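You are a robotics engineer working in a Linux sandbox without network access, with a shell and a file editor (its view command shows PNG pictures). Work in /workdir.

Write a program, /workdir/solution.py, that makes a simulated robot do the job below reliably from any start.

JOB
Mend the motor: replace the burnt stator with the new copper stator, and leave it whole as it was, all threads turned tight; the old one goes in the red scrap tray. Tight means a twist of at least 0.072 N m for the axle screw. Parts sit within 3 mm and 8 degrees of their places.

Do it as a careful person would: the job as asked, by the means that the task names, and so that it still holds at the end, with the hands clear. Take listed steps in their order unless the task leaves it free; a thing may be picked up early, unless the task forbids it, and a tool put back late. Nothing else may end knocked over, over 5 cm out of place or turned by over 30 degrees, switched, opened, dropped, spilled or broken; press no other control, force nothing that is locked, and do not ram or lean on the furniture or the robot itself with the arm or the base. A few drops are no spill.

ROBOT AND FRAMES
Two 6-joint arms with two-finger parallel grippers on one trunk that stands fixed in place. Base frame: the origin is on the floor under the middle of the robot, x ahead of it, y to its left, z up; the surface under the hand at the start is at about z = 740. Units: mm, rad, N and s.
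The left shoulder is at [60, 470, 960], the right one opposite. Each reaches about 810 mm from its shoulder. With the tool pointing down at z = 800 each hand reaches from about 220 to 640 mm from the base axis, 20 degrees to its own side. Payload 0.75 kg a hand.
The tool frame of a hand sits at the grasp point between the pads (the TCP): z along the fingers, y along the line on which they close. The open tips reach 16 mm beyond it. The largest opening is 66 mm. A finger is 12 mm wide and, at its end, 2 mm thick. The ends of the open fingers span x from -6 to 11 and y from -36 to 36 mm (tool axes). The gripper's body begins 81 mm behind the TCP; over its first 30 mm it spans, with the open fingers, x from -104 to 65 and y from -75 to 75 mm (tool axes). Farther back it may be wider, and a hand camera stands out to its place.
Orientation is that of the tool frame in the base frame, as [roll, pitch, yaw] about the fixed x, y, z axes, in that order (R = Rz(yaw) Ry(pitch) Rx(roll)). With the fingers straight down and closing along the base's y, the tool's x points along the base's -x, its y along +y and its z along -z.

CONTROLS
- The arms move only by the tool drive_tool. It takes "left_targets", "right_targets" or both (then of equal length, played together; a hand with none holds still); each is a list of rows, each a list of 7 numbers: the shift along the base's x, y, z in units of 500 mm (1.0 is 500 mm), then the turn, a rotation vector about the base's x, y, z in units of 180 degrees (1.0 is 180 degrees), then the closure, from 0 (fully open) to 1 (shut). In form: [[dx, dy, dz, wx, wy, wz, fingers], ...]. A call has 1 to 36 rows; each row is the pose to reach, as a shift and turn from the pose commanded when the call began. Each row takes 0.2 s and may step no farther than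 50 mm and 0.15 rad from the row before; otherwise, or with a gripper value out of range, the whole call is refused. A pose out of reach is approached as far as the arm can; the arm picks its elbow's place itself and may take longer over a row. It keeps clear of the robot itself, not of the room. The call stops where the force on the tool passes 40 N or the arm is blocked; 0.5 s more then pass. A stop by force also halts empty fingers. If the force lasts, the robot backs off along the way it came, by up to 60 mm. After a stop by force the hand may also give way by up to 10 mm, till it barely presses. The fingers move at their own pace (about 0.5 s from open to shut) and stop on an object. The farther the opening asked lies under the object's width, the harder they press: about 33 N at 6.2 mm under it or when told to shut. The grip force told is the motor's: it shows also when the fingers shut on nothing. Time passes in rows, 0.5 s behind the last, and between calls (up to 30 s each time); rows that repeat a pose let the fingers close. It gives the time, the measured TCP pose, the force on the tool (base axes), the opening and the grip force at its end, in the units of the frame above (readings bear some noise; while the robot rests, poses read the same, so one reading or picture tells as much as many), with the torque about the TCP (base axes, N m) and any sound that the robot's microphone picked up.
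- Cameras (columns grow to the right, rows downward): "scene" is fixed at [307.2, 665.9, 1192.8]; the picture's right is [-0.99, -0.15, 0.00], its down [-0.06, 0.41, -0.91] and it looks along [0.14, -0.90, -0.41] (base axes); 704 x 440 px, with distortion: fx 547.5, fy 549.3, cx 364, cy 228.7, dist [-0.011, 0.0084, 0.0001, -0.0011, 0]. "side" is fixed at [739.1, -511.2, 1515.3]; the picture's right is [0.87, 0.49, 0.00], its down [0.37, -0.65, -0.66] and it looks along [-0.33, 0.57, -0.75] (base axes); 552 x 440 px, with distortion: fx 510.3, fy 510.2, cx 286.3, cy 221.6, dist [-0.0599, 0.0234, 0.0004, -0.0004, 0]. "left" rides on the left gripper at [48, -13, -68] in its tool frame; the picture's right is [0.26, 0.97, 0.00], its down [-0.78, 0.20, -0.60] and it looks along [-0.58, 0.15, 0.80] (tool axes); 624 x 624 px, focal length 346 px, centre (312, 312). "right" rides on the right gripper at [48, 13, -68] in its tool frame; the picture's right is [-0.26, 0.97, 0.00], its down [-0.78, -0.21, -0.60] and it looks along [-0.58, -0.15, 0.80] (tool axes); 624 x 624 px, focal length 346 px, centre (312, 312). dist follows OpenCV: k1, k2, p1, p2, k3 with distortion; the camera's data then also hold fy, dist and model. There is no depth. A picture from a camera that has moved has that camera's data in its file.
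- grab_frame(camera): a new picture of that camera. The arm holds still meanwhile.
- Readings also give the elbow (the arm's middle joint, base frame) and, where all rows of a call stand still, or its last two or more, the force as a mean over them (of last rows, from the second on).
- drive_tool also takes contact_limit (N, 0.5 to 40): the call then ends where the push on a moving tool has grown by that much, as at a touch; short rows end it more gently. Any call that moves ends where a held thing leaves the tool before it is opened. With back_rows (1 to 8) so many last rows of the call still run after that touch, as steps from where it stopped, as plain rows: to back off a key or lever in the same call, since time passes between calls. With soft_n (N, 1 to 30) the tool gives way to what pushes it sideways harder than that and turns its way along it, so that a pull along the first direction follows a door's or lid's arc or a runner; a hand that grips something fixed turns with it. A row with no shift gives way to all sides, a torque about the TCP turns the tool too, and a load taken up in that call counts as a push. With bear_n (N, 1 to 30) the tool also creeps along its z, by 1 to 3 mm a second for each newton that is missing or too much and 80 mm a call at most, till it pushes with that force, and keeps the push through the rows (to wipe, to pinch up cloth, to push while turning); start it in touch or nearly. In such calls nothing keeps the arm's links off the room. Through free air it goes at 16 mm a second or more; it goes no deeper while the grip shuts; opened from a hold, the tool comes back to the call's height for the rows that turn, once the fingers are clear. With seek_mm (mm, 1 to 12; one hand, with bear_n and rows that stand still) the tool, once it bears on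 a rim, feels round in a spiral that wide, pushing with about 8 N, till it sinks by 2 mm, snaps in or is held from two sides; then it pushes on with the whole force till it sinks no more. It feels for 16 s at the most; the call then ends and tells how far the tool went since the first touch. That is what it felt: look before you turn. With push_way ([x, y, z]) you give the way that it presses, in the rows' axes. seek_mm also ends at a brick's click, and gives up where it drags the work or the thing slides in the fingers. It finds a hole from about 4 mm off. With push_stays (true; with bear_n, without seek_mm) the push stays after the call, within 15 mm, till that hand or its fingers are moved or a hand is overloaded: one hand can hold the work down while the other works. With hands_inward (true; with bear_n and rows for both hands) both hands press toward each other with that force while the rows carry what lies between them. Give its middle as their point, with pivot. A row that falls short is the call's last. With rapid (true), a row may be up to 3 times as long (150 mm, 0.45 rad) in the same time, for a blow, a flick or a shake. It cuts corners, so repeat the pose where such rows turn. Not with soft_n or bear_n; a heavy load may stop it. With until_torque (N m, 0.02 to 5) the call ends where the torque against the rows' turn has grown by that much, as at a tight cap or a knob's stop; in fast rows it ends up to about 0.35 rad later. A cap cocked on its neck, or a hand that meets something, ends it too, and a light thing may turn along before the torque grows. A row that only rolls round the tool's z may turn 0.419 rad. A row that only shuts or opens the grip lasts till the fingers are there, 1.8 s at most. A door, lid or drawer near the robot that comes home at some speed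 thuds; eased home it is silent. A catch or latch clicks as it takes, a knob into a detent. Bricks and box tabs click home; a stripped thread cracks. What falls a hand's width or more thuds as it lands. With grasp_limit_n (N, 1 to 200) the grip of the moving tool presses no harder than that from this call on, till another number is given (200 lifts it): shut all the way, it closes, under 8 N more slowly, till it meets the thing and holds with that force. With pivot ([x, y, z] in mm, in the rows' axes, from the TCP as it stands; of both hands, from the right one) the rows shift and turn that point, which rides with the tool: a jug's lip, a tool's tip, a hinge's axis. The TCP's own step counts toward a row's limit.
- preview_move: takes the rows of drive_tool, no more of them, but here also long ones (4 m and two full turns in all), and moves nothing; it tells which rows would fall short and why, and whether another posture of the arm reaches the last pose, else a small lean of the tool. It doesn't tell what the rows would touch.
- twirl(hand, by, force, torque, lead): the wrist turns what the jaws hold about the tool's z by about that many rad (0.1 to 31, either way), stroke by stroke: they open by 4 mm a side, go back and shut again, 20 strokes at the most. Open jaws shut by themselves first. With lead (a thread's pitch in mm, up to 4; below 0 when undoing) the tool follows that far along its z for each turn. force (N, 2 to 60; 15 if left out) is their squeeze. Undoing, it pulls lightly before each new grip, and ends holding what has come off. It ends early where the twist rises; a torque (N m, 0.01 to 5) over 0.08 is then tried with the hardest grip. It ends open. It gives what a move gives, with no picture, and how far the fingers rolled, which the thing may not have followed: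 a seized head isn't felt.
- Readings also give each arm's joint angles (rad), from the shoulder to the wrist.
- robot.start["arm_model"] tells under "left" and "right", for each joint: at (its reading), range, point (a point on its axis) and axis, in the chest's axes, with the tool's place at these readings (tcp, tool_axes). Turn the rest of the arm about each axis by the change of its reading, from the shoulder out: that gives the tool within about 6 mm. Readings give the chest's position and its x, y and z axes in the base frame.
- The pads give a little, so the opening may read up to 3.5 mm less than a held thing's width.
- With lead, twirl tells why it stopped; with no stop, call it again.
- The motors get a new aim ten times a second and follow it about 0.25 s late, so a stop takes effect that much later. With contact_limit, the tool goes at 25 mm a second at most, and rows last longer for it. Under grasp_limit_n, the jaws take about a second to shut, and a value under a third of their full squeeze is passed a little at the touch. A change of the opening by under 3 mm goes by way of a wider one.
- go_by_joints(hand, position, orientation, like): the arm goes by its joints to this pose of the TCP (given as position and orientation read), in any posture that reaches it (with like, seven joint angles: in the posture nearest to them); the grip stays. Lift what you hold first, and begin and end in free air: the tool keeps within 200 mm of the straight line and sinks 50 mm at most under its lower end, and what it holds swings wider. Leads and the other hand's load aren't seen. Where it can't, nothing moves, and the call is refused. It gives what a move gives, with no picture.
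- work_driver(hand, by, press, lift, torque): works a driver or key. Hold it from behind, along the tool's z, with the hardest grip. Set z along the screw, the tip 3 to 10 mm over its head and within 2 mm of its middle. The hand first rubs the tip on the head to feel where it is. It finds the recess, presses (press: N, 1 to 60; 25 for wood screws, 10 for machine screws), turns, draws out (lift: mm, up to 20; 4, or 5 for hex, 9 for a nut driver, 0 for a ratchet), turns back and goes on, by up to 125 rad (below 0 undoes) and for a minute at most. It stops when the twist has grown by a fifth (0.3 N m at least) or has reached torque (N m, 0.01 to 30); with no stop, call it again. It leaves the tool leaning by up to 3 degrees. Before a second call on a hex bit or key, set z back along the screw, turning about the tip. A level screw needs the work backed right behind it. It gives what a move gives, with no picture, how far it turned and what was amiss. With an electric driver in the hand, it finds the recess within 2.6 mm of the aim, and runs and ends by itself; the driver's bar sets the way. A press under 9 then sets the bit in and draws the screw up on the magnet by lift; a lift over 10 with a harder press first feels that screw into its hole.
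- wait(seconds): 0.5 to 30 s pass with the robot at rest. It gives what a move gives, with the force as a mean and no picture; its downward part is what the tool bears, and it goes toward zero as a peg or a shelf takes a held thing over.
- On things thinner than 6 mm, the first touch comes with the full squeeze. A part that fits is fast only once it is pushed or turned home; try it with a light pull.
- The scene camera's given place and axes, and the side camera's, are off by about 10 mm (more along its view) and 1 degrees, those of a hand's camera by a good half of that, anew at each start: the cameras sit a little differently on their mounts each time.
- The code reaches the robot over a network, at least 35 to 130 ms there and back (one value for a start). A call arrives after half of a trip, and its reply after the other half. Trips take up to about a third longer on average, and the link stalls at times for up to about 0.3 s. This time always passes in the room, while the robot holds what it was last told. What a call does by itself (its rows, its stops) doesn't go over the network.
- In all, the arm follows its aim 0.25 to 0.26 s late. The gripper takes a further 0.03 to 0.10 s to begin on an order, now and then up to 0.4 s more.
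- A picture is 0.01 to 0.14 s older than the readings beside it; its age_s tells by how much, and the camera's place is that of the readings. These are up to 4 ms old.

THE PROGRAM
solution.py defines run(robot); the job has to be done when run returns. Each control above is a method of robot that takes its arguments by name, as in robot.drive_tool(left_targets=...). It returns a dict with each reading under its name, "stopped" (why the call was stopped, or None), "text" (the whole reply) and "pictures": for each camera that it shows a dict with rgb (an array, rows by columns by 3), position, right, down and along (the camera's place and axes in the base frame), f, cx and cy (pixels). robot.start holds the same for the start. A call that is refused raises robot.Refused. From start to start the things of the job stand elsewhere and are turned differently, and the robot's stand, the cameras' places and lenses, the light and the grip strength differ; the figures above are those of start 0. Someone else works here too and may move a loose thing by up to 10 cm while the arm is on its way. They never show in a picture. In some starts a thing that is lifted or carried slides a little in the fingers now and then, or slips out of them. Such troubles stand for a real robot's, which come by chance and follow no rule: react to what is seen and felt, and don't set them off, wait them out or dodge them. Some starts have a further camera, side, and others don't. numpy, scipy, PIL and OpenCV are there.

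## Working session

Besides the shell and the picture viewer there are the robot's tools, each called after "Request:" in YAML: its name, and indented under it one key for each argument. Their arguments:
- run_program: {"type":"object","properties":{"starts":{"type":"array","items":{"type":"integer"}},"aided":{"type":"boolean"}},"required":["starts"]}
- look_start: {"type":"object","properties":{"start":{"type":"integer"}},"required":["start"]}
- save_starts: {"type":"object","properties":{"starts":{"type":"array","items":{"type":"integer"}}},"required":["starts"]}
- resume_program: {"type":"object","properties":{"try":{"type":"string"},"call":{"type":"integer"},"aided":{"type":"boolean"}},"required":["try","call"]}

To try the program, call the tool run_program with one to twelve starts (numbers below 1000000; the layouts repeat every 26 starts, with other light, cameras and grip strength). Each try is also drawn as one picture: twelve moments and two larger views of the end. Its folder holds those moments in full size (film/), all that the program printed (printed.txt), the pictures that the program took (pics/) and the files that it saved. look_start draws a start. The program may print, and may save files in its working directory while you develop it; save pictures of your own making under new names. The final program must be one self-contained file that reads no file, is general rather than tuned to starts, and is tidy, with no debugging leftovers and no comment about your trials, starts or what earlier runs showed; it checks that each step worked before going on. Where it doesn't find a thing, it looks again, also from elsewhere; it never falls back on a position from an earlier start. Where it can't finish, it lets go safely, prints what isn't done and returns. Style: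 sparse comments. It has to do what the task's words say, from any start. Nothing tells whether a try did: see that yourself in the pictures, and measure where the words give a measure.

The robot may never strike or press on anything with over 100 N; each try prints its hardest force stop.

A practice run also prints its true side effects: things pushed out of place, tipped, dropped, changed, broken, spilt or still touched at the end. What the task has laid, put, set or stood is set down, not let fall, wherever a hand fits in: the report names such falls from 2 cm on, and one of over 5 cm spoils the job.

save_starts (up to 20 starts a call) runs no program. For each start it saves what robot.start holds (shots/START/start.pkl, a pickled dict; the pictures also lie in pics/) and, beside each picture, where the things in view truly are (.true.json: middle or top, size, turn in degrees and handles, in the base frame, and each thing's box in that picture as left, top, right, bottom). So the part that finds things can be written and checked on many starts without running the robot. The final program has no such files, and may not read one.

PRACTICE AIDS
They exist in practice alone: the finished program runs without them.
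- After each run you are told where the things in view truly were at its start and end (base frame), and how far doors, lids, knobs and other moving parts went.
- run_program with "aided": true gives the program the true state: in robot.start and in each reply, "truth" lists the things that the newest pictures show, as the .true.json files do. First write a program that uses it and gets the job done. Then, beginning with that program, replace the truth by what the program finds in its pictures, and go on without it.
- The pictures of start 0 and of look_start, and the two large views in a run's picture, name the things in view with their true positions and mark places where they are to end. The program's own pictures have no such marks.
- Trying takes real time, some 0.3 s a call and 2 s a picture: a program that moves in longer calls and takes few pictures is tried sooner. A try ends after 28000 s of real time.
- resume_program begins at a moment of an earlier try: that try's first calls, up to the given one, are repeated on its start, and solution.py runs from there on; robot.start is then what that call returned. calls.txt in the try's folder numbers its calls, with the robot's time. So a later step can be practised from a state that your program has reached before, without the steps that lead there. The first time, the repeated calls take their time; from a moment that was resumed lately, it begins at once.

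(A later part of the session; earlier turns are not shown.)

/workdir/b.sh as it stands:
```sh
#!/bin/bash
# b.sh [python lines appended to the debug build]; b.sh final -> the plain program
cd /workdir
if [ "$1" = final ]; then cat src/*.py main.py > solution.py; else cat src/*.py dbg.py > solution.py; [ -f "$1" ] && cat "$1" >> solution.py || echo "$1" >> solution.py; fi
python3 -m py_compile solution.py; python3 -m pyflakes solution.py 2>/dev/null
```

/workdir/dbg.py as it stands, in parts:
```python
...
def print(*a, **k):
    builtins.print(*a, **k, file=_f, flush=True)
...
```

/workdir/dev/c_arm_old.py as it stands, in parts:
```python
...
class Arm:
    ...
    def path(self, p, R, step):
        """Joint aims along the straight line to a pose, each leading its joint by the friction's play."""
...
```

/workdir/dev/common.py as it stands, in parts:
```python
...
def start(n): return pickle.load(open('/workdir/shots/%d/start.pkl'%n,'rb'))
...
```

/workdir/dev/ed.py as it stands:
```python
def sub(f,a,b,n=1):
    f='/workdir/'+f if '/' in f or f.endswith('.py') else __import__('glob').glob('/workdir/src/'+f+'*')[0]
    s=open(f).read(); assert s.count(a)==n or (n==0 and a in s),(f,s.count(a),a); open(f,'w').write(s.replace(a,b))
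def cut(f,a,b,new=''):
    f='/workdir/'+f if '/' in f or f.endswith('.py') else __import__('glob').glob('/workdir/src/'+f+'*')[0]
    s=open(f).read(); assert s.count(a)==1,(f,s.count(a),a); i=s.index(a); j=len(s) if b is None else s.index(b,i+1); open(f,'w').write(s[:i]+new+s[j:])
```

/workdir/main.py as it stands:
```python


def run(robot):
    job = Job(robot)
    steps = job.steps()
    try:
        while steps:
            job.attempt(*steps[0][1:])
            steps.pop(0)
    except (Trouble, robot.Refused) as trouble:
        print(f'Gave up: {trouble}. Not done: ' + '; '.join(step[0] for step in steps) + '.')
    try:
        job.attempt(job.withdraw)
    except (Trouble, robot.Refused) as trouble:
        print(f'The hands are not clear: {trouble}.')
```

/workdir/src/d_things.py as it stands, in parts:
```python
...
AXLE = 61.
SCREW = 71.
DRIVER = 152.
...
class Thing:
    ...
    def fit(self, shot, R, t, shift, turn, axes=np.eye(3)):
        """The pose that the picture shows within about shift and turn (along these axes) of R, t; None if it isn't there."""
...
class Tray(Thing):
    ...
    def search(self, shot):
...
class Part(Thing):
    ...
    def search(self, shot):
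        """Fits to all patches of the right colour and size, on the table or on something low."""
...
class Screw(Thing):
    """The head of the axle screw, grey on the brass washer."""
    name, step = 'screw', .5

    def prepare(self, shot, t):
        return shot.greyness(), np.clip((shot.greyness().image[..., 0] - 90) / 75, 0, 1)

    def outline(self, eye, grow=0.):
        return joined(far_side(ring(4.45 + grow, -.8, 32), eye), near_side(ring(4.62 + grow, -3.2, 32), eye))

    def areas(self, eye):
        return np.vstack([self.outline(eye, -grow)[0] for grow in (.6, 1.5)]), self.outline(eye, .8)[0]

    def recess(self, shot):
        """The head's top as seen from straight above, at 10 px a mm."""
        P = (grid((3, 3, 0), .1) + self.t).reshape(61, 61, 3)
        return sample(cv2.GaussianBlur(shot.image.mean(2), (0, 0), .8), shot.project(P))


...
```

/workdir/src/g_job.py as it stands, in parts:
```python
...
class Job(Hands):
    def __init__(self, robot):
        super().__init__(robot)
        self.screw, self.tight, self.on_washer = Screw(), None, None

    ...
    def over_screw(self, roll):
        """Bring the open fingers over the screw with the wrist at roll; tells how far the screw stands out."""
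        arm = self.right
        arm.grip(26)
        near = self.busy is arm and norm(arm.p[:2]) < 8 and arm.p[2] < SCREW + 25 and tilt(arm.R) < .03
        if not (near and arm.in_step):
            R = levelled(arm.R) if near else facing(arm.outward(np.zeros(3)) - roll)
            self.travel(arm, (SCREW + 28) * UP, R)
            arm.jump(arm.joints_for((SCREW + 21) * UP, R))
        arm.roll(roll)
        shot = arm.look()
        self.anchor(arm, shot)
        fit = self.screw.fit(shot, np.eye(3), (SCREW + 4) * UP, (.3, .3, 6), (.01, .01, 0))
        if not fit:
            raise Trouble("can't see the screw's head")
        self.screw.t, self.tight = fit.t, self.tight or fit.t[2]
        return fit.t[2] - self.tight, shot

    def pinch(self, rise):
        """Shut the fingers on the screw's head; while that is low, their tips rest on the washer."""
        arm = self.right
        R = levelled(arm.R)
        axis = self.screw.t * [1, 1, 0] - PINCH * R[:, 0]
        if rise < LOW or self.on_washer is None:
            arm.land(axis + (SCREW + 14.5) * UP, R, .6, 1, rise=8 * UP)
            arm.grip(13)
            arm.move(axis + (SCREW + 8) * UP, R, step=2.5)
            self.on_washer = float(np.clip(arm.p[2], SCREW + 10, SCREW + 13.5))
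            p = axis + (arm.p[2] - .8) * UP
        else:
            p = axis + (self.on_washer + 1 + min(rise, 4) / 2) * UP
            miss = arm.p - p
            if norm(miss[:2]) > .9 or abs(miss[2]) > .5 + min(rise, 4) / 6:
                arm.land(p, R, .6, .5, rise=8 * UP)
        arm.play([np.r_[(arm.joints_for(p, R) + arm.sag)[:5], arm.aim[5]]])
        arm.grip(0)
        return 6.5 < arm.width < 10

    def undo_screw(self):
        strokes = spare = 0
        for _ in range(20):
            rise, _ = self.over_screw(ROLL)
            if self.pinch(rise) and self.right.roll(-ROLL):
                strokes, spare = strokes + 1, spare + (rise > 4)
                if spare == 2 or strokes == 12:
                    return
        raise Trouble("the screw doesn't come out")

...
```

```bash
cd /workdir && python3 - <<'E'
exec(open('/workdir/dev/ed.py').read())
sub('g','''        self.screw, self.tight, self.on_washer = Screw(), None, None''','''        self.screw, self.on_washer = Screw(), None''')
sub('g','''        self.screw.t, self.tight = fit.t, self.tight or fit.t[2]
        return fit.t[2] - self.tight, shot''','''        self.screw.t = fit.t
        return fit.t[2] - SCREW, shot''')
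sub('d','SCREW = 71.','SCREW = 71.3')
sub('g','spare + (rise > 4)','spare + (rise > 3.5)')
sub('g','spare == 2 or','spare == 3 or')
sub('g','SCREW + 14.5','SCREW + 14.2')
sub('d',"name, step = 'screw', .5","name, step, least_share = 'screw', .5, .35")
E
cat > s.py <<'E'
import sys,glob,re,os
D=sorted(glob.glob('/workdir/runs/*')); n=sys.argv[1] if len(sys.argv)>1 else os.path.basename(D[-1])[:3]
for d in sorted((d for d in D if os.path.basename(d).startswith(n)),key=lambda d:int(re.findall(r'start(\d+)',d)[0])):
    f=d+'/out.txt'
    L=open(f if os.path.exists(f) else d+'/printed.txt').read().split('\n'); step=''
    print('==',os.path.basename(d),' '.join(re.findall(r'call (\d+)',l)[0] for l in L if l.startswith(('STEP','DONE'))),'land-fail',sum('land False' in l for l in L),[l for l in L if l.startswith('DONE')] or 'NOT DONE')
    call=''
    for i,l in enumerate(L):
        if l.startswith('STEP'): step=l[5]
        m=re.search(r'#(\d+)',l); call=m.group(1) if m else call
        if l and not l.startswith(('STEP','DONE','   ','  File')) : print('   s%s #%s L%d'%(step,call,i+1),l[:230])
E
./b.sh ""
```

```text
(no output)
```

Request:
run_program:
  starts: [0,2,6,8,14,17,12,25]
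  aided: true

```text
start 0: the program ran to its end; ended at 396 s after 279 calls; force stops 0; side effects: none; picture: runs/032_start0/film.png
truly, at the start (base frame, mm): copper stator middle [549.0, -199.0, 759.0], turned 110.0 degrees; ball bearing middle [515.0, -150.0, 798.0], turned -90.0 degrees; rotor bell middle [515.0, -150.0, 792.0], turned -90.0 degrees; brass cup washer middle [515.0, -150.0, 812.0], turned -90.0 degrees; axle screw middle [515.0, -150.0, 811.0], turned -90.0 degrees; burnt stator middle [515.0, -150.0, 784.0], turned -90.0 degrees; scrap top [397.0, 100.0, 744.0], turned -106.0 degrees; yellow screwdriver middle [385.0, -422.0, 824.0], turned -129.0 degrees; screwdriver holder middle [397.0, -406.0, 768.0], turned -129.0 degrees; red scrap tray middle [397.0, 100.0, 756.0], turned -106.0 degrees; stator holder middle [530.0, 65.0, 749.0], turned -90.0 degrees
truly, at the end (base frame, mm): copper stator middle [549.0, -199.0, 759.0], turned 110.0 degrees; ball bearing middle [425.0, -58.0, 745.0], turned -91.0 degrees; rotor bell middle [401.0, -153.0, 756.0], turned -90.0 degrees; brass cup washer middle [401.0, -153.0, 776.0], turned -90.0 degrees; axle screw middle [401.0, -152.0, 774.0], turned 64.0 degrees; burnt stator middle [351.0, -10.0, 749.0], turned -90.0 degrees; scrap top [397.0, 100.0, 744.0], turned -106.0 degrees; motor leaflet middle [777.0, -60.0, 873.0], turned -96.0 degrees; stator holder middle [530.0, 65.0, 749.0], turned -90.0 degrees; screwdriver holder middle [397.0, -406.0, 768.0], turned -129.0 degrees; yellow screwdriver middle [385.0, -422.0, 824.0], turned -129.0 degrees; red scrap tray middle [397.0, 100.0, 756.0], turned -106.0 degrees

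start 2: the program ran to its end; ended at 1291 s after 910 calls; force stops 0; side effects: lm burnt is still touched; picture: runs/032_start2/film.png
truly, at the start (base frame, mm): copper stator middle [527.0, -3.0, 754.0], turned 79.0 degrees; rotor bell middle [465.0, -50.0, 792.0], turned -90.0 degrees; brass cup washer middle [465.0, -50.0, 812.0], turned -90.0 degrees; axle screw middle [465.0, -50.0, 811.0], turned -90.0 degrees; burnt stator middle [465.0, -50.0, 784.0], turned -90.0 degrees; scrap top [350.0, 138.0, 744.0], turned -114.0 degrees; yellow screwdriver middle [415.0, -273.0, 824.0], turned -61.0 degrees; red scrap tray middle [350.0, 138.0, 756.0], turned -114.0 degrees; screwdriver holder middle [405.0, -256.0, 768.0], turned -61.0 degrees; stator holder middle [480.0, 165.0, 749.0], turned -90.0 degrees; motor leaflet middle [730.0, -150.0, 873.0], turned -102.0 degrees
truly, at the end (base frame, mm): copper stator middle [527.0, -3.0, 754.0], turned 79.0 degrees; ball bearing middle [480.0, -161.0, 745.0], turned -90.0 degrees; rotor bell middle [350.0, -54.0, 756.0], turned -89.0 degrees; brass cup washer middle [351.0, -53.0, 776.0], turned -90.0 degrees; axle screw middle [351.0, -53.0, 774.0], turned 58.0 degrees; burnt stator middle [303.0, 22.0, 764.0], turned -130.0 degrees; scrap top [350.0, 138.0, 744.0], turned -114.0 degrees; red scrap tray middle [350.0, 138.0, 756.0], turned -114.0 degrees; stator holder middle [480.0, 165.0, 749.0], turned -90.0 degrees; yellow screwdriver middle [415.0, -273.0, 824.0], turned -61.0 degrees; screwdriver holder middle [405.0, -256.0, 768.0], turned -61.0 degrees

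start 6: the program ran to its end; ended at 1572 s after 1087 calls; force stops 0; side effects: lm burnt is still touched; picture: runs/032_start6/film.png
truly, at the start (base frame, mm): copper stator middle [540.0, -235.0, 749.0], turned 57.0 degrees; rotor bell middle [515.0, -100.0, 792.0], turned -90.0 degrees; brass cup washer middle [515.0, -100.0, 812.0], turned -90.0 degrees; axle screw middle [515.0, -100.0, 811.0], turned -90.0 degrees; scrap top [412.0, 165.0, 744.0], turned -80.0 degrees; red scrap tray middle [412.0, 165.0, 756.0], turned -80.0 degrees; stator holder middle [530.0, 115.0, 749.0], turned -90.0 degrees; yellow screwdriver middle [605.0, -389.0, 824.0], turned -66.0 degrees; screwdriver holder middle [597.0, -371.0, 768.0], turned -66.0 degrees
truly, at the end (base frame, mm): copper stator middle [540.0, -235.0, 749.0], turned 57.0 degrees; ball bearing middle [423.0, -21.0, 745.0], turned -88.0 degrees; rotor bell middle [400.0, -101.0, 756.0], turned -89.0 degrees; brass cup washer middle [399.0, -101.0, 776.0], turned -79.0 degrees; axle screw middle [399.0, -101.0, 774.0], turned -68.0 degrees; burnt stator middle [350.0, 37.0, 762.0], turned -97.0 degrees; scrap top [412.0, 165.0, 744.0], turned -80.0 degrees; red scrap tray middle [412.0, 165.0, 756.0], turned -80.0 degrees; stator holder middle [530.0, 115.0, 749.0], turned -90.0 degrees; yellow screwdriver middle [605.0, -389.0, 824.0], turned -66.0 degrees; screwdriver holder middle [597.0, -371.0, 768.0], turned -66.0 degrees

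start 8: the program ran to its end; ended at 270 s after 171 calls; force stops 0; side effects: none; picture: runs/032_start8/film.png
truly, at the start (base frame, mm): copper stator middle [567.0, -31.0, 755.0], turned 7.0 degrees; ball bearing middle [565.0, -200.0, 798.0], turned -90.0 degrees; rotor bell middle [565.0, -200.0, 792.0], turned -90.0 degrees; brass cup washer middle [565.0, -200.0, 812.0], turned -90.0 degrees; axle screw middle [565.0, -200.0, 811.0], turned -90.0 degrees; burnt stator middle [565.0, -200.0, 784.0], turned -90.0 degrees; scrap top [450.0, -39.0, 744.0], turned -104.0 degrees; red scrap tray middle [450.0, -39.0, 756.0], turned -104.0 degrees; yellow screwdriver middle [576.0, -375.0, 824.0], turned -91.0 degrees; stator holder middle [587.0, 19.0, 749.0], turned -79.0 degrees; screwdriver holder middle [576.0, -355.0, 768.0], turned -91.0 degrees; motor leaflet middle [740.0, -70.0, 873.0], turned -90.0 degrees
truly, at the end (base frame, mm): copper stator middle [567.0, -31.0, 755.0], turned 7.0 degrees; ball bearing middle [565.0, -200.0, 798.0], turned -90.0 degrees; rotor bell middle [565.0, -200.0, 792.0], turned -90.0 degrees; brass cup washer middle [565.0, -200.0, 812.0], turned -91.0 degrees; axle screw middle [565.0, -200.0, 816.0], turned -43.0 degrees; burnt stator middle [565.0, -200.0, 784.0], turned -90.0 degrees; scrap top [450.0, -39.0, 744.0], turned -104.0 degrees; yellow screwdriver middle [576.0, -375.0, 824.0], turned -91.0 degrees; screwdriver holder middle [576.0, -355.0, 768.0], turned -91.0 degrees; motor leaflet middle [740.0, -70.0, 873.0], turned -90.0 degrees; red scrap tray middle [450.0, -39.0, 756.0], turned -104.0 degrees; stator holder middle [587.0, 19.0, 749.0], turned -79.0 degrees

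start 14: the program ran to its end; ended at 1260 s after 887 calls; force stops 0; side effects: lm burnt is still touched; picture: runs/032_start14/film.png
truly, at the start (base frame, mm): copper stator middle [483.0, 187.0, 749.0], turned 150.0 degrees; ball bearing middle [465.0, -100.0, 798.0], turned -90.0 degrees; rotor bell middle [465.0, -100.0, 792.0], turned -90.0 degrees; brass cup washer middle [465.0, -100.0, 812.0], turned -90.0 degrees; axle screw middle [465.0, -100.0, 811.0], turned -90.0 degrees; burnt stator middle [465.0, -100.0, 784.0], turned -90.0 degrees; scrap top [358.0, 172.0, 744.0], turned -95.0 degrees; yellow screwdriver middle [392.0, -376.0, 824.0], turned -82.0 degrees; red scrap tray middle [358.0, 172.0, 756.0], turned -95.0 degrees; screwdriver holder middle [389.0, -356.0, 768.0], turned -82.0 degrees; stator holder middle [480.0, 115.0, 749.0], turned -90.0 degrees; motor leaflet middle [666.0, -51.0, 873.0], turned -94.0 degrees
truly, at the end (base frame, mm): copper stator middle [483.0, 187.0, 749.0], turned 150.0 degrees; ball bearing middle [469.0, -213.0, 745.0], turned -91.0 degrees; rotor bell middle [351.0, -104.0, 756.0], turned -89.0 degrees; brass cup washer middle [351.0, -103.0, 776.0], turned -89.0 degrees; axle screw middle [351.0, -103.0, 774.0], turned 56.0 degrees; burnt stator middle [303.0, 30.0, 766.0], turned -103.0 degrees; scrap top [358.0, 172.0, 744.0], turned -95.0 degrees; red scrap tray middle [358.0, 172.0, 756.0], turned -95.0 degrees; yellow screwdriver middle [392.0, -376.0, 824.0], turned -82.0 degrees; stator holder middle [480.0, 115.0, 749.0], turned -90.0 degrees; screwdriver holder middle [389.0, -356.0, 768.0], turned -82.0 degrees; motor leaflet middle [666.0, -51.0, 873.0], turned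 -94.0 degrees

start 17: the program ran to its end; ended at 787 s after 536 calls; force stops 0; side effects: none; picture: runs/032_start17/film.png
truly, at the start (base frame, mm): copper stator middle [590.0, -57.0, 749.0], turned 78.0 degrees; ball bearing middle [465.0, -100.0, 798.0], turned -90.0 degrees; rotor bell middle [465.0, -100.0, 792.0], turned -90.0 degrees; brass cup washer middle [465.0, -100.0, 812.0], turned -90.0 degrees; axle screw middle [465.0, -100.0, 811.0], turned -90.0 degrees; burnt stator middle [465.0, -100.0, 784.0], turned -90.0 degrees; scrap top [334.0, -69.0, 744.0], turned 64.0 degrees; yellow screwdriver middle [573.0, -308.0, 824.0], turned -63.0 degrees; red scrap tray middle [334.0, -69.0, 756.0], turned 64.0 degrees; stator holder middle [480.0, 115.0, 749.0], turned -90.0 degrees; screwdriver holder middle [564.0, -290.0, 768.0], turned -63.0 degrees
truly, at the end (base frame, mm): copper stator middle [590.0, -57.0, 749.0], turned 78.0 degrees; ball bearing middle [374.0, -197.0, 745.0], turned -90.0 degrees; rotor bell middle [460.0, -224.0, 756.0], turned -90.0 degrees; brass cup washer middle [460.0, -224.0, 776.0], turned -88.0 degrees; axle screw middle [461.0, -224.0, 774.0], turned 0.0 degrees; burnt stator middle [291.0, 58.0, 749.0], turned -101.0 degrees; scrap top [334.0, -69.0, 744.0], turned 64.0 degrees; red scrap tray middle [334.0, -69.0, 756.0], turned 64.0 degrees; stator holder middle [480.0, 115.0, 749.0], turned -90.0 degrees

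start 12: the program ran to its end; ended at 1102 s after 788 calls; force stops 0; side effects: lm burnt is still touched; picture: runs/032_start12/film.png
truly, at the start (base frame, mm): copper stator middle [403.0, -77.0, 754.0], turned 91.0 degrees; ball bearing middle [465.0, -100.0, 798.0], turned -90.0 degrees; rotor bell middle [465.0, -100.0, 792.0], turned -90.0 degrees; brass cup washer middle [465.0, -100.0, 812.0], turned -90.0 degrees; axle screw middle [465.0, -100.0, 811.0], turned -90.0 degrees; burnt stator middle [465.0, -100.0, 784.0], turned -90.0 degrees; scrap top [335.0, 96.0, 744.0], turned -77.0 degrees; red scrap tray middle [335.0, 96.0, 756.0], turned -77.0 degrees; yellow screwdriver middle [558.0, -278.0, 824.0], turned -82.0 degrees; stator holder middle [480.0, 115.0, 749.0], turned -90.0 degrees; screwdriver holder middle [555.0, -258.0, 768.0], turned -82.0 degrees
truly, at the end (base frame, mm): copper stator middle [403.0, -77.0, 754.0], turned 91.0 degrees; ball bearing middle [326.0, -200.0, 745.0], turned -103.0 degrees; rotor bell middle [410.0, -224.0, 756.0], turned -89.0 degrees; brass cup washer middle [411.0, -223.0, 776.0], turned -89.0 degrees; axle screw middle [411.0, -223.0, 774.0], turned 57.0 degrees; burnt stator middle [294.0, -51.0, 767.0], turned -93.0 degrees; scrap top [335.0, 96.0, 744.0], turned -77.0 degrees; red scrap tray middle [335.0, 96.0, 756.0], turned -77.0 degrees; stator holder middle [480.0, 115.0, 749.0], turned -90.0 degrees; screwdriver holder middle [555.0, -258.0, 768.0], turned -82.0 degrees; yellow screwdriver middle [558.0, -278.0, 824.0], turned -82.0 degrees; motor leaflet middle [737.0, -138.0, 873.0], turned -93.0 degrees

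start 25: the program ran to its end; ended at 1390 s after 929 calls; force stops 0; side effects: none; picture: runs/032_start25/film.png
truly, at the start (base frame, mm): copper stator middle [606.0, -170.0, 749.0], turned 34.0 degrees; rotor bell middle [515.0, -200.0, 792.0], turned -90.0 degrees; brass cup washer middle [515.0, -200.0, 812.0], turned -90.0 degrees; axle screw middle [515.0, -200.0, 811.0], turned -90.0 degrees; scrap top [370.0, -14.0, 744.0], turned -98.0 degrees; yellow screwdriver middle [405.0, -469.0, 824.0], turned -68.0 degrees; red scrap tray middle [370.0, -14.0, 756.0], turned -98.0 degrees; screwdriver holder middle [397.0, -450.0, 768.0], turned -68.0 degrees; stator holder middle [530.0, 15.0, 749.0], turned -90.0 degrees
truly, at the end (base frame, mm): copper stator middle [606.0, -170.0, 749.0], turned 34.0 degrees; ball bearing middle [509.0, -311.0, 745.0], turned -90.0 degrees; rotor bell middle [401.0, -203.0, 756.0], turned -90.0 degrees; brass cup washer middle [401.0, -203.0, 776.0], turned -92.0 degrees; axle screw middle [401.0, -203.0, 774.0], turned -31.0 degrees; burnt stator middle [345.0, -20.0, 752.0], turned 71.0 degrees; scrap top [370.0, -14.0, 744.0], turned -98.0 degrees; red scrap tray middle [370.0, -14.0, 756.0], turned -98.0 degrees; stator holder middle [530.0, 15.0, 749.0], turned -90.0 degrees; yellow screwdriver middle [405.0, -469.0, 824.0], turned -68.0 degrees; screwdriver holder middle [397.0, -450.0, 768.0], turned -68.0 degrees
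```

```bash
cd /workdir; python3 s.py
```

```text
== 032_start0 0 34 112 136 161 land-fail 3 NOT DONE
   s4 #185 L120 the burnt stator is not where it was; trying again
   s4 #185 L121   HUNT burnt stator [-164.    141.01    7.  ]
   s4 #199 L136 the burnt stator is not where it was; trying again
   s4 #199 L137   HUNT burnt stator [-126.46    3.1    16.56]
   s4 #221 L158 the burnt stator is not where it was; trying again
   s4 #221 L159   HUNT burnt stator [ 3.59 -1.11 26.86]
   s4 #244 L181 the fingers don't get round the burnt stator; trying again
   s4 #260 L191 the burnt stator isn't in the grip as it should be; trying again
   s4 #260 L192   HUNT burnt stator [-8.03 -0.47 38.96]
   s4 #279 L207 Traceback (most recent call last):
   s4 #279 L221 <run_path>.Lost: the burnt stator is not where it was
== 032_start2 0 34 102 126 154 land-fail 4 NOT DONE
   s4 #267 L190 the burnt stator is not where it was; trying again
   s4 #267 L191   HUNT burnt stator [-164.26   72.13   12.05]
   s4 #282 L208 the burnt stator is not where it was; trying again
   s4 #282 L209   HUNT burnt stator [-178.67  -17.63    9.91]
   s4 #424 L322 the burnt stator is not where it was; trying again
   s4 #424 L323   HUNT burnt stator [-164.42   68.01    9.85]
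   s4 #615 L475 the burnt stator isn't in the tray; trying again
   s4 #718 L554 the burnt stator has been moved; trying again
   s4 #718 L555   HUNT burnt stator [-162.72   63.35    9.46]
   s4 #907 L705 Traceback (most recent call last):
   s4 #907 L713 <run_path>.Trouble: the burnt stator isn't in the tray
== 032_start6 0 34 184 209 248 land-fail 19 NOT DONE
   s1 #111 L63   #111 164s drive_tool {} stopped in row 14 (right hand): the held thing left the tool; the commanded pose is now the measured one []
   s3 #220 L127 the fingers don't get round the bearing; trying again
   s4 #405 L254 the burnt stator doesn't come up; trying again
   s4 #450 L285   #450 641s drive_tool {} stopped in row 1 (right hand): the held thing left the tool; the commanded pose is now the measured one []
   s4 #450 L286 the burnt stator slipped out of the fingers; trying again
   s4 #450 L287   HUNT burnt stator [-163.59  125.48   36.23]
   s4 #640 L420 the burnt stator doesn't come up; trying again
   s4 #843 L561 the burnt stator isn't in the tray; trying again
   s4 #872 L578 the burnt stator doesn't come up; trying again
   s4 #1084 L719 Traceback (most recent call last):
   s4 #1084 L727 <run_path>.Trouble: the burnt stator isn't in the tray
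== 032_start8 0 34 104 161 land-fail 4 NOT DONE
   s1 #75 L44   #75 124s drive_tool {} stopped in row 14 (right hand): the held thing left the tool; the commanded pose is now the measured one []
   s2 #149 L90 the rotor bell doesn't come up; trying again
   s3 #149 L93 the right hand can't get at the bearing; trying again
   s3 #149 L95 the right hand can't get at the bearing; trying again
   s3 #149 L97 the right hand can't get at the bearing; trying again
   s3 #149 L99 the right hand can't get at the bearing; trying again
   s3 #149 L101 the right hand can't get at the bearing; trying again
   s3 #149 L103 Traceback (most recent call last):
   s3 #149 L114 <run_path>.Trouble: the right hand can't get at the bearing
== 032_start12 0 34 105 126 151 land-fail 2 NOT DONE
   s4 #201 L143 the burnt stator is not where it was; trying again
   s4 #201 L144   HUNT burnt stator [-172.64   47.74    7.55]
   s4 #397 L291 the burnt stator isn't in the tray; trying again
   s4 #471 L340 the burnt stator doesn't come up; trying again
   s4 #514 L369 the burnt stator doesn't come up; trying again
   s4 #598 L430 the burnt stator doesn't come up; trying again
   s4 #785 L571 Traceback (most recent call last):
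   s4 #785 L579 <run_path>.Trouble: the burnt stator isn't in the tray
== 032_start14 0 34 99 120 142 land-fail 2 NOT DONE
   s4 #249 L182 the burnt stator doesn't come up; trying again
   s4 #291 L211 the burnt stator doesn't come up; trying again
   s4 #482 L352 the burnt stator isn't in the tray; trying again
   s4 #642 L465 the burnt stator doesn't come up; trying again
   s4 #680 L493 the burnt stator slipped out of the fingers; trying again
   s4 #684 L494   #684 964s drive_tool {} stopped in row 1 (right hand): the held thing left the tool; the commanded pose is now the measured one []
   s4 #684 L495   HUNT burnt stator [-163.11  150.04   28.24]
   s4 #884 L643 Traceback (most recent call last):
   s4 #884 L651 <run_path>.Trouble: the burnt stator isn't in the tray
== 032_start17 0 34 122 146 170 land-fail 4 NOT DONE
   s4 #225 L155 the burnt stator doesn't come up; trying again
   s4 #248 L170   #248 368s drive_tool {} stopped in row 6 (right hand): the held thing left the tool; the commanded pose is now the measured one []
   s4 #248 L171 the burnt stator slipped out of the fingers; trying again
   s4 #248 L172   HUNT burnt stator [-178.1   165.58   20.12]
   s4 #285 L200 the burnt stator is not where it was; trying again
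   s4 #285 L201   HUNT burnt stator [-176.37  165.79    9.57]
   s4 #332 L239 the burnt stator doesn't come up; trying again
   s4 #417 L302   #417 613s drive_tool {} stopped in row 5 (left hand): the held thing left the tool; the commanded pose is now the measured one []
   s4 #417 L303 the burnt stator slipped out of the fingers; trying again
   s4 #417 L304   HUNT burnt stator [-180.8   159.33   20.56]
   s4 #533 L389 Traceback (most recent call last):
   s4 #533 L405 <run_path>.Stuck: the burnt stator doesn't come up
== 032_start25 0 34 142 229 253 land-fail 4 NOT DONE
   s2 #201 L113 the rotor bell doesn't come up; trying again
   s4 #468 L293 the burnt stator isn't in the tray; trying again
   s4 #664 L422 the burnt stator isn't in the tray; trying again
   s4 #672 L426   #672 990s drive_tool {} stopped in row 5 (right hand): the held thing left the tool; the commanded pose is now the measured one []
   s4 #672 L427 the burnt stator slipped out of the fingers; trying again
   s4 #672 L428   HUNT burnt stator [-153.52  294.26   21.63]
   s4 #700 L449   #700 1033s drive_tool {} stopped in row 1 (left hand): the held thing left the tool; the commanded pose is now the measured one []
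   s4 #700 L450 the burnt stator slipped out of the fingers; trying again
   s4 #700 L451   HUNT burnt stator [-150.98  302.99   33.96]
   s4 #924 L601 the burnt stator isn't in the tray; trying again
   s4 #929 L604   #929 1390s drive_tool {} stopped in row 9 (left hand): the held thing left the tool; the commanded pose is now the measured one []
   s4 #929 L605 Traceback (most recent call last):
   s4 #929 L624 <run_path>.Lost: the burnt stator slipped out of the fingers
```

```bash
cd /workdir && sed -n 105,160p runs/032_start0/out.txt | cut -c1-190; echo; sed -n 110,150p runs/032_start17/out.txt | cut -c1-190
```

```text
    grasp right burnt stator [0.   0.52 0.  ]
    #165 travel right 3 [ 3.  1. 90.] yaw 30 lean 0 miss [-0.  0.  1.]
      shift [-0.11 -0.13 -0.27]
      land True 1 at [ 2.6  1.5 69. ] miss [ 0.58 -0.44  0.2 ] [-0.  -0.2 -0.1] sag [  1. -20. -10.  -1.   1.  -0.]
      shift [-0.22  0.03 -0.19]
      land True 1 at [ 2.6  1.5 45. ] miss [-0.04 -0.09  0.06] [-0.1 -0.  -0.1] sag [  1. -20.  -9.   1.  -0.  -3.]
      shift [ 0.28 -0.25  0.65]
    #171 gripped [ 1.66  1.35 42.01] w 39.8
    lifted [ 0.82  0.37 79.91] w 39.8 held [2.12 0.   0.01]
    spot right inf None
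    spot right 1.21 [-164.  140.  -10.]
    #177 travel right 3 [-162.  141.   47.] yaw 30 lean 0 miss [-0. -0. -2.]
      land True 2 at [-162.17  141.06   16.01] miss [-0.44  0.76  0.2 ] [-0.  -0.1  0.3] sag [ -0. -26.  -3.  -0.   5.   1.]
    #181 release at [-164.    141.12    8.33] F [-1.5, -1.1, 12.4]
      #185 fit burnt stator NONE [-164.    141.01    7.  ] TRUE [-164.  140.   -1.] y-90 t0 (0)
the burnt stator is not where it was; trying again
  HUNT burnt stator [-164.    141.01    7.  ]
    #189 travel right 1 [-180.  116.  120.] yaw 58 lean 0 miss [-1. -1. -0.]
      #190 fit burnt stator m0.32 s0.33 n17 [-127.33    8.24    9.98] d [ 1.34 -1.09 -2.02] [-0.1  0.1] y-0.2 TRUE [-164.  140.   -1.] y-90 t0 (0)
      #190 fit burnt stator NONE [-260.7   117.41   12.  ] TRUE [-164.  140.   -1.] y-90 t0 (0)
    #191 travel right 1 [-156.  -20.   75.] yaw 45 lean 0 miss [ 0. -1.  3.]
      #192 fit burnt stator NONE [-127.33    8.24    9.98] TRUE [-164.  140.   -1.] y-90 t0 (0)
    #193 travel right 1 [-165.   21.   75.] yaw -18 lean 0 miss [-2. -1.  3.]
      #194 fit burnt stator m0.30 s0.47 n34 [-126.46    3.1    16.56] d [ 0.87 -5.14  6.59] [0.3 0. ] y-0.2 TRUE [-164.  140.   -1.] y-90 t0 (0)
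    #195 travel right 1 [-115.  -30.   75.] yaw 108 lean 0 miss [-1.  1.  2.]
      #196 fit burnt stator NONE [-127.33    8.24    9.98] TRUE [-164.  140.   -1.] y-90 t0 (0)
    grasp right burnt stator [1.48 5.76 0.  ]
    grasp left burnt stator [inf  0.  0.]
    grasp right burnt stator [1.48 5.76 0.  ]
    #198 travel right 1 [-124.    2.   65.] yaw -30 lean 0 miss [-2. -1.  2.]
      #199 fit burnt stator NONE [-126.46    3.1    16.56] TRUE [-164.  140.   -1.] y-90 t0 (0)
the burnt stator is not where it was; trying again
  HUNT burnt stator [-126.46    3.1    16.56]
    #203 travel right 1 [-148.  -18.  120.] yaw 45 lean 0 miss [-0. -0.  4.]
      #204 fit burnt stator NONE [-106.13    1.02   12.  ] TRUE [-164.  140.   -1.] y-90 t0 (0)
      #204 fit burnt stator NONE [-136.89  -15.42   12.  ] TRUE [-164.  140.   -1.] y-90 t0 (0)
      #204 fit burnt stator m0.61 s0.47 n18 [-247.89   22.04   16.15] d [-2.89 -5.42  4.15] [ 0.2 -0.2] y-0.2 TRUE [-164.  140.   -1.] y-90 t0 (0)
    #205 travel right 1 [-191.  -60.  170.] yaw 45 lean 0 miss [-0.  0.  6.]
      #206 fit burnt stator m0.60 s0.61 n44 [15.48  6.26 16.09] d [-4.48 -0.38  4.09] [-0.2  0.2] y-0.2 TRUE [-164.  140.   -1.] y-90 t0 (0)
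      #206 fit burnt stator NONE [-130.87  -12.22   12.  ] TRUE [-164.  140.   -1.] y-90 t0 (0)
    #207 travel right 1 [-17. -17.  81.] yaw 35 lean 0 miss [-2. -2.  2.]
      #208 fit burnt stator m0.43 s0.38 n27 [ 2.46 -4.55 25.81] d [-13.01 -10.81   9.72] [ 0.1 -0.1] y-0.2 TRUE [-164.  140.   -1.] y-90 t0 (0)
    #209 travel right 1 [-20.  25.  81.] yaw -28 lean 0 miss [-2. -2.  2.]
      #210 fit burnt stator NONE [15.48  6.26 16.09] TRUE [-164.  140.   -1.] y-90 t0 (0)
    #213 travel right 3 [ 21. -33.  81.] yaw 98 lean 0 miss [-2. -1.  2.]
      #214 fit burnt stator m0.54 s0.32 n23 [ 4.26 -9.76 23.8 ] d [-11.22 -16.02   7.71] [ 0.  -0.1] y-0.2 TRUE [-164.  140.   -1.] y-90 t0 (0)
    grasp right burnt stator [1.76 2.09 0.  ]
    grasp left burnt stator [inf  0.  0.]
    grasp right burnt stator [1.76 2.09 0.  ]
    #216 travel right 1 [ 1. -2. 74.] yaw 120 lean 0 miss [-2. -1.  1.]
      #217 fit burnt stator m0.47 s0.31 n22 [ 3.59 -1.11 26.86] d [1.12 3.44 1.06] [-0.1 -0.2] y-0.2 TRUE [-164.  140.   -1.] y-90 t0 (0)
      land True 3 at [ 2.1   1.5  53.86] miss [-1.52  0.23 -1.57] [-0.2  0.3 -0.2] sag [  1. -18. -19.   1.   3.  -1.]
      #221 fit burnt stator NONE [ 3.59 -1.11 26.86] TRUE [-164.  140.   -1.] y-90 t0 (0)
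the burnt stator is not where it was; trying again
  HUNT burnt stator [ 3.59 -1.11 26.86]
    #225 travel right 1 [-21. -18. 120.] yaw 35 lean 0 miss [ 2.  2. -1.]

      land True 1 at [-89.64 -98.56  17.93] miss [0.68 1.24 1.91] [ 0.1 -0.4  0.2] sag [ -2. -17. -11.   5.   2.  -2.]
    #166 release at [-90.92 -97.66   1.37] F [-7.0, -5.9, 18.2]
      #170 fit bearing m0.92 s0.94 n118 [-91.18 -97.45   2.12] d [-0.24  0.11  1.12] [0.1 0.1] y0.3 TRUE [-91. -97.  -5.] y-90 t0 (0)
STEP 4 put the burnt stator in the tray: call 170, 260 s, real 306 s
    grasp right burnt stator [0.   0.52 0.  ]
    #172 travel right 1 [ 3.  1. 90.] yaw 30 lean 0 miss [ 1. -2. -1.]
      shift [ 0.06 -0.19  0.09]
      land True 1 at [ 2.6  1.5 69. ] miss [ 0.29 -0.32 -1.57] [0.1 0.3 0.1] sag [  0. -21.  -8.   1.   1.   2.]
      shift [ 0.22 -0.06  0.39]
      land True 2 at [ 2.6  1.5 45. ] miss [0.56 0.17 0.96] [ 0.1 -0.  -0.5] sag [  0. -19. -11.   0.   2.  -1.]
      shift [-0.29  0.04  0.14]
    #179 gripped [ 3.55  1.94 45.12] w 39.9
    lifted [ 2.76  1.56 83.64] w 39.9 held [4.04 0.   3.12]
    spot right inf None
    spot right 1.43 [-176.  164.  -10.]
    #185 travel right 3 [-173.  166.   50.] yaw 30 lean 0 miss [-0.  0. -2.]
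      land True 1 at [-172.51  166.01   19.16] miss [-0.21  0.14 -1.35] [-0.2  0.   0.1] sag [ -0. -24.  -5.   1.  -2.   0.]
    #188 release at [-175.49  163.67    7.38] F [0.7, 1.1, 14.3]
      #192 fit burnt stator m0.70 s0.74 n53 [-177.02  163.61    9.88] d [-1.53 -0.78  2.88] [-0.2  0.1] y-1.1 TRUE [-175.  164.   -1.] y-87 t0 (0)
    grasp left burnt stator [0.   5.24 0.  ]
    #194 travel right 1 [-167. -302.  272.] yaw -0 lean 0 miss [-3. -1.  4.]
    #195 travel left 2 [-176.  161.   58.] yaw -61 lean 0 miss [-1. -0.  1.]
      #196 fit burnt stator m0.91 s0.74 n53 [-177.94  166.72   11.78] d [-0.92  3.11  1.9 ] [ 0.1 -0. ] y1.2 TRUE [-175.  164.   -1.] y-87 t0 (0)
      land True 1 at [-176.38  164.15   38.78] miss [ 1.22 -1.08  2.03] [-0.2 -0.1  0.1] sag [  1. -18.  -9.  -1.   1.   1.]
      #198 fit burnt stator m0.96 s0.62 n45 [-177.81  166.36   10.84] d [ 0.13 -0.35 -0.94] [0.  0.1] y1.3 TRUE [-175.  164.   -1.] y-87 t0 (0)
      land True 1 at [-176.25  163.8    13.84] miss [ 0.3  -0.23 -0.24] [0.2 0.  0.1] sag [  1. -21.  -5.   1.  -3.  -2.]
      #200 fit burnt stator m0.86 s0.72 n52 [-177.36  166.4     9.95] d [ 0.45  0.03 -0.89] [0.  0.2] y1.3 TRUE [-175.  164.   -1.] y-87 t0 (0)
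    #201 gripped [-175.35  162.87   13.4 ] w 39.9
    lifted [-176.26  164.37   31.03] w 39.9 held [4.06 0.   3.46]
    spot left inf None
    spot left 0.27 [-176.  164.  -10.]
    #205 travel left 1 [-174.  160.   50.] yaw -60 lean 0 miss [-0.  1. -2.]
      land True 1 at [-173.97  160.48   19.45] miss [-0.19  0.19 -0.84] [ 0.1  0.3 -0.1] sag [  2. -23.  -2.  -3.  -6.   3.]
    #208 release at [-174.67  164.38   10.03] F [-3.6, 7.0, 20.9]
      #212 fit burnt stator m0.92 s0.65 n47 [-174.49  163.95   10.46] d [ 0.28 -0.43  3.46] [0.1 0. ] y-3.7 TRUE [-173.  161.   -1.] y-88 t0 (0)
    grasp right burnt stator [0.05 0.52 0.  ]
    #214 travel left 1 [-164.  503.  271.] yaw -0 lean 0 miss [ 0. -1.  2.]
    #215 travel right 2 [-172.  165.   58.] yaw 26 lean 0 miss [ 0. -2. -1.]
      #216 fit burnt stator m0.39 s0.65 n47 [-174.24  162.17    8.89] d [ 0.25 -1.78 -1.57] [-0.2  0. ] y1.0 TRUE [-173.  161.   -1.] y-88 t0 (0)
      land True 1 at [-171.67  163.72   35.89] miss [1.06 0.04 0.42] [ 0.1  0.  -0.1] sag [  1. -24.  -4.   0.  -1.   1.]
      #218 fit burnt stator m0.76 s0.69 n50 [-174.43  161.42    9.7 ] d [-0.19 -0.75  0.81] [-0.4  0.1] y1.1 TRUE [-173.  161.   -1.] y-88 t0 (0)
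```

```bash
cd /workdir && sed -n 60,92p runs/032_start8/out.txt | cut -c1-170; echo; sed -n 150,172p runs/032_start17/out.txt | cut -c1-170; echo;  sed -n 80,118p runs/032_start25/out.txt | grep -v "shift\|fit screw" | cut -c1-170; sed -n 112,128p runs/032_start6/out.txt | cut -c1-170
```

```text
    pinch 5.3 True 5 w 7.7 [-0.5  -0.5  87.73] rest 84.69
STEP 2 take off the rotor bell: call 104, 169 s, real 186 s
    grasp right rotor bell [0.   0.52 0.  ]
    #106 travel right 1 [  3.   1. 101.] yaw 30 lean 0 miss [ 1. -1.  0.]
      shift [0.36 0.01 0.29]
      #107 fit rotor bell m0.95 s0.98 n99 [-0.75 -0.33 60.23] d [-0.75 -0.33  2.23] [0.  0.2] y0.0 TRUE [ 0.  0. 42.] y-90 t0 (0)
      land True 1 at [ 1.85  1.17 82.23] miss [ 0.31 -0.69 -0.19] [ 0.1 -0.1 -0.2] sag [  1. -19. -19.   1.   5.  -1.]
      shift [-0.01  0.08  0.43]
      #109 fit rotor bell m0.94 s0.97 n99 [-0.81 -0.27 59.79] d [-0.06  0.06 -0.45] [-0.1  0.2] y-0.1 TRUE [ 0.  0. 42.] y-90 t0 (0)
      land True 3 at [ 1.79  1.23 57.79] miss [-0.05 -0.1  -0.64] [ 0.   0.2 -0.2] sag [  0. -21. -13.   1.   3.   1.]
      shift [-0.07 -0.16  0.37]
      #113 fit rotor bell m0.88 s0.95 n84 [-0.85 -0.23 59.06] d [-0.04  0.04 -0.73] [-0.1  0.1] y-0.3 TRUE [ 0.  0. 42.] y-90 t0 (0)
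    #114 gripped [ 2.01  0.98 56.66] w 48.1
    #117 release at [-0.26 -0.31 63.26] F [4.4, 2.3, -1.1]
    #124 travel right 3 [ 0.  0. 99.] yaw -138 lean 0 miss [1. 1. 2.]
      shift [-0.54 -0.41  0.31]
      #127 fit screw m0.92 s0.78 n25 [ 0.3   0.3  75.89] d [0.3  0.3  0.59] [-0.  0.] y-0.0 
    #127 screw 4.59 TRUE [ 0.  0. 65.] y41 t0 (0) TRUE [ 0.  0. 62.] y-91 t0 (0)
      land True 4 at [-0.83 -0.69 87.69] miss [-0.52 -0.23 -0.35] [-0.2  0.2 -0. ] sag [  1. -24.  -8.   1.   1.   3.]
    pinch 4.6 True 6 w 7.8 [-1.04 -0.92 86.63] rest 84.69
      shift [-0.02  0.08  0.26]
      #137 fit screw m0.83 s0.66 n21 [-0.07  0.26 75.63] d [-0.07  0.26  0.33] [0.1 0. ] y0.0 
    #137 screw 4.33 TRUE [ 0.  0. 66.] y12 t0 (0) TRUE [ 0.  0. 62.] y-91 t0 (0)
      land False 6 at [-1.2  -0.73 87.69] miss [-0.73  1.01 -1.21] [0.  0.  0.1] sag [  1. -23.  -7.  -1.   1.   4.]
    pinch 4.3 True 8 w 7.7 [-1.03 -1.3  87.08] rest 84.69
      shift [ 0.01  0.19 -0.01]
      #149 fit screw m0.88 s0.84 n27 [ 0.11  0.02 76.48] d [0.11 0.02 1.18] [0. 0.] y0.0 
    #149 screw 5.18 TRUE [ 0.  0. 66.] y-14 t0 (0) TRUE [ 0.  0. 62.] y-91 t0 (0)
      land False 6 at [-1.02 -0.97 87.69] miss [-1.53 -0.52 -3.59] [-0.2  0.4 -0. ] sag [  1. -20. -16.   1.   8.   1.]
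    pinch 5.2 True 8 w 7.3 [-0.53 -0.78 88.18] rest 84.69
the rotor bell doesn't come up; trying again
STEP 3 take off the bearing: call 161, 259 s, real 275 s
    grasp right bearing [inf  0.  0.]

      #218 fit burnt stator m0.76 s0.69 n50 [-174.43  161.42    9.7 ] d [-0.19 -0.75  0.81] [-0.4  0.1] y1.1 TRUE [-173.  161.   -1.] y-88 t0 (0)
      land True 1 at [-171.86  162.97   12.7 ] miss [ 0.46  0.04 -0.27] [ 0.1 -0.   0.1] sag [  2. -24.  -5.  -0.   1.   2.]
      #220 fit burnt stator m0.67 s0.68 n49 [-174.4   160.99    8.56] d [ 0.03 -0.43 -1.14] [0.2 0.2] y1.1 TRUE [-173.  161.   -1.] y-88 t0 (0)
    #221 gripped [-170.61  163.31   12.21] w 40.2
    #225 release at [-173.17  161.99    9.44] F [-4.7, -9.5, 2.2]
the burnt stator doesn't come up; trying again
    grasp right burnt stator [0.01 0.52 0.  ]
    grasp left burnt stator [0.01 5.24 0.  ]
    grasp right burnt stator [0.01 0.52 0.  ]
    #233 travel right 1 [-171.  163.   57.] yaw 31 lean 0 miss [ 0. -0. -0.]
      #234 fit burnt stator m0.63 s0.76 n55 [-174.43  161.59   10.56] d [-0.54  0.01  1.7 ] [-0.1  0.1] y1.4 TRUE [-172.  162.   -1.] y-87 t0 (0)
      land True 1 at [-171.87  163.16   37.56] miss [-0.85  0.6  -1.06] [-0.   0.1  0. ] sag [  1. -28.   0.  -1.  -1.   2.]
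      #236 fit burnt stator m0.70 s0.69 n49 [-173.95  161.98    9.58] d [ 0.48  0.39 -0.97] [-0.1  0.2] y1.3 TRUE [-172.  162.   -1.] y-87 t0 (0)
      land True 4 at [-171.39  163.54   12.58] miss [-0.32 -0.23  0.04] [ 0.   0.  -0.1] sag [  1. -31.  10.   1.  -7.   2.]
      #241 fit burnt stator m0.32 s0.66 n47 [-173.61  161.77    8.71] d [ 0.35 -0.21 -0.87] [-0.   0.4] y1.4 TRUE [-172.  162.   -1.] y-87 t0 (0)
    #242 gripped [-171.21  163.11   12.72] w 39.7
    lifted [-173.64  159.84   27.68] w 39.7 held [2.75 0.   4.  ]
    spot right inf None
    spot right 0.21 [-176.  164.  -10.]
    #246 travel right 1 [-174.  165.   51.] yaw 30 lean 0 miss [-0. -2.  1.]
  #248 368s drive_tool {} stopped in row 6 (right hand): the held thing left the tool; the commanded pose is now the measured one []
the burnt stator slipped out of the fingers; trying again
  HUNT burnt stator [-178.1   165.58   20.12]

      #146 fit rotor bell m0.90 s0.95 n101 [-0.89 -0.1  59.52] d [-0.89 -0.1   1.52] [-0.2  0.7] y-0.1 TRUE [ 0.  0. 42.] y-90 t0 (0)
      land True 1 at [ 1.71  1.4  81.52] miss [ 0.48 -0.22 -0.29] [ 0.1  0.1 -0. ] sag [  2. -22.  -3.  -5.  -0.   4.]
      #148 fit rotor bell m0.88 s0.95 n96 [-0.77 -0.2  59.06] d [ 0.12 -0.1  -0.46] [-0.2  0.6] y-0.1 TRUE [ 0.  0. 42.] y-90 t0 (0)
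      land True 3 at [ 1.83  1.29 57.06] miss [-0.07  0.51  0.06] [ 0.1  0.2 -0.1] sag [  3. -21.  -6.  -3.   1.   4.]
      #152 fit rotor bell m0.80 s0.90 n81 [-0.71 -0.11 58.58] d [ 0.06  0.09 -0.48] [-0.2  0.6] y0.0 TRUE [ 0.  0. 42.] y-90 t0 (0)
    #153 gripped [ 1.58  1.84 55.7 ] w 48.1
    #156 release at [-0.55 -0.03 58.75] F [-1.0, -0.2, 3.5]
    #163 travel right 3 [ 0.  0. 99.] yaw -136 lean 0 miss [-1.  1. -0.]
    #166 screw 3.84 TRUE [ 0.  0. 65.] y93 t0 (0) TRUE [ 0.  0. 62.] y-89 t0 (0)
      land True 5 at [-0.85 -1.12 84.99] miss [0.13 0.13 0.11] [-0.2 -0.1  0.1] sag [ -1. -21.  -6.   0.   1.   2.]
    pinch 3.8 True 7 w 7.7 [-0.73 -0.5  84.5 ] rest 82.06
    #177 screw 3.15 TRUE [ 0.  0. 66.] y64 t0 (0) TRUE [ 0.  0. 62.] y-89 t0 (0)
    pinch 3.1 True 2 w 8.0 [-1.06 -0.57 85.62] rest 82.06
    #183 screw 3.55 TRUE [ 0.  0. 66.] y47 t0 (0) TRUE [ 0.  0. 62.] y-92 t0 (0)
      land True 6 at [-1.02 -1.   84.84] miss [ 0.25 -0.15  0.41] [ 0.1 -0.1  0.3] sag [  0. -19.  -7.   1.   1.   2.]
    pinch 3.5 True 8 w 7.9 [-1.57 -1.56 84.81] rest 82.06
    #195 screw 3.50 TRUE [ 0.  0. 66.] y18 t0 (0) TRUE [ 0.  0. 62.] y-92 t0 (0)
    pinch 3.5 True 2 w 7.9 [-1.1  -1.02 85.16] rest 82.06
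    #201 screw 3.60 TRUE [ 0.  0. 66.] y-10 t0 (0) TRUE [ 0.  0. 62.] y-92 t0 (0)
    pinch 3.6 True 2 w 7.6 [-1.14 -1.18 85.15] rest 82.06
the rotor bell doesn't come up; trying again
    grasp right rotor bell [0.   0.52 0.  ]
    #209 travel right 1 [  2.   1. 102.] yaw 30 lean 1 miss [1. 1. 1.]
      #210 fit rotor bell m0.93 s0.97 n102 [-0.9  -0.14 59.2 ] d [0.14 0.1  0.26] [-0.1  0.4] y0.2 TRUE [ 0.  0. 42.] y-90 t0 (0)
      land True 1 at [ 1.69  1.37 81.2 ] miss [-0.85 -0.92 -0.23] [0.1 0.2 0.1] sag [  2. -18. -11.  -2.   1.   6.]
      held [ 2.79  0.04 -0.79] [-0.4 -0.1] w 48.4
      land True 2 at [-113.6    -2.71   30.34] miss [-3.6  -0.68 -0.13] [-0.4  0.4 -0.1] sag [  0. -21.  -8.  -0.   0.   1.]
    #205 release at [-116.11   -2.18   21.94] F [-6.0, -6.4, 12.0]
      #209 fit rotor bell m0.95 s1.00 n102 [-116.18   -2.19   23.11] d [-0.08 -0.12  1.11] [ 0.1 -0.4] y0.5 TRUE [-115.   -1.    6.] y-89 t0 (0)
STEP 3 take off the bearing: call 209, 311 s, real 326 s
    grasp right bearing [0.15 0.52 0.  ]
    #212 travel right 2 [  3.   1. 105.] yaw 30 lean 0 miss [ 1. -2. -2.]
      shift [0.64 0.42 1.54]
      #213 fit bearing m0.79 s0.91 n115 [-0.94 -0.4  54.58] d [-0.94 -0.4   1.58] [ 0.2 -0.3] y-0.0 TRUE [ 0.  0. 48.] y-90 t0 (0)
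      land True 1 at [ 1.65  1.1  85.58] miss [ 0.98 -1.51 -1.81] [-0.5 -0.  -0.1] sag [  1. -28.  -0.   5.  -5.   1.]
      shift [-0.59 -0.13 -0.73]
      #215 fit bearing m0.78 s0.87 n110 [-0.69 -0.58 53.34] d [ 0.25 -0.19 -1.24] [ 0.1 -0.2] y-0.0 TRUE [ 0.  0. 48.] y-90 t0 (0)
      land False 4 at [ 1.91  0.92 60.34] miss [ 3.34 -2.58 -1.62] [ 0.1 -0.2 -0.4] sag [ -1. -20.  -7.  -1.  -2.   3.]
      shift [-0.   -0.07 -0.72]
      #220 fit bearing m0.77 s0.85 n107 [ 0.03 -0.05 53.35] d [0.72 0.54 0.01] [ 0.1 -0.1] y-0.0 TRUE [ 0.  0. 48.] y-90 t0 (0)
the fingers don't get round the bearing; trying again
    grasp right bearing [0.16 0.52 0.  ]
```

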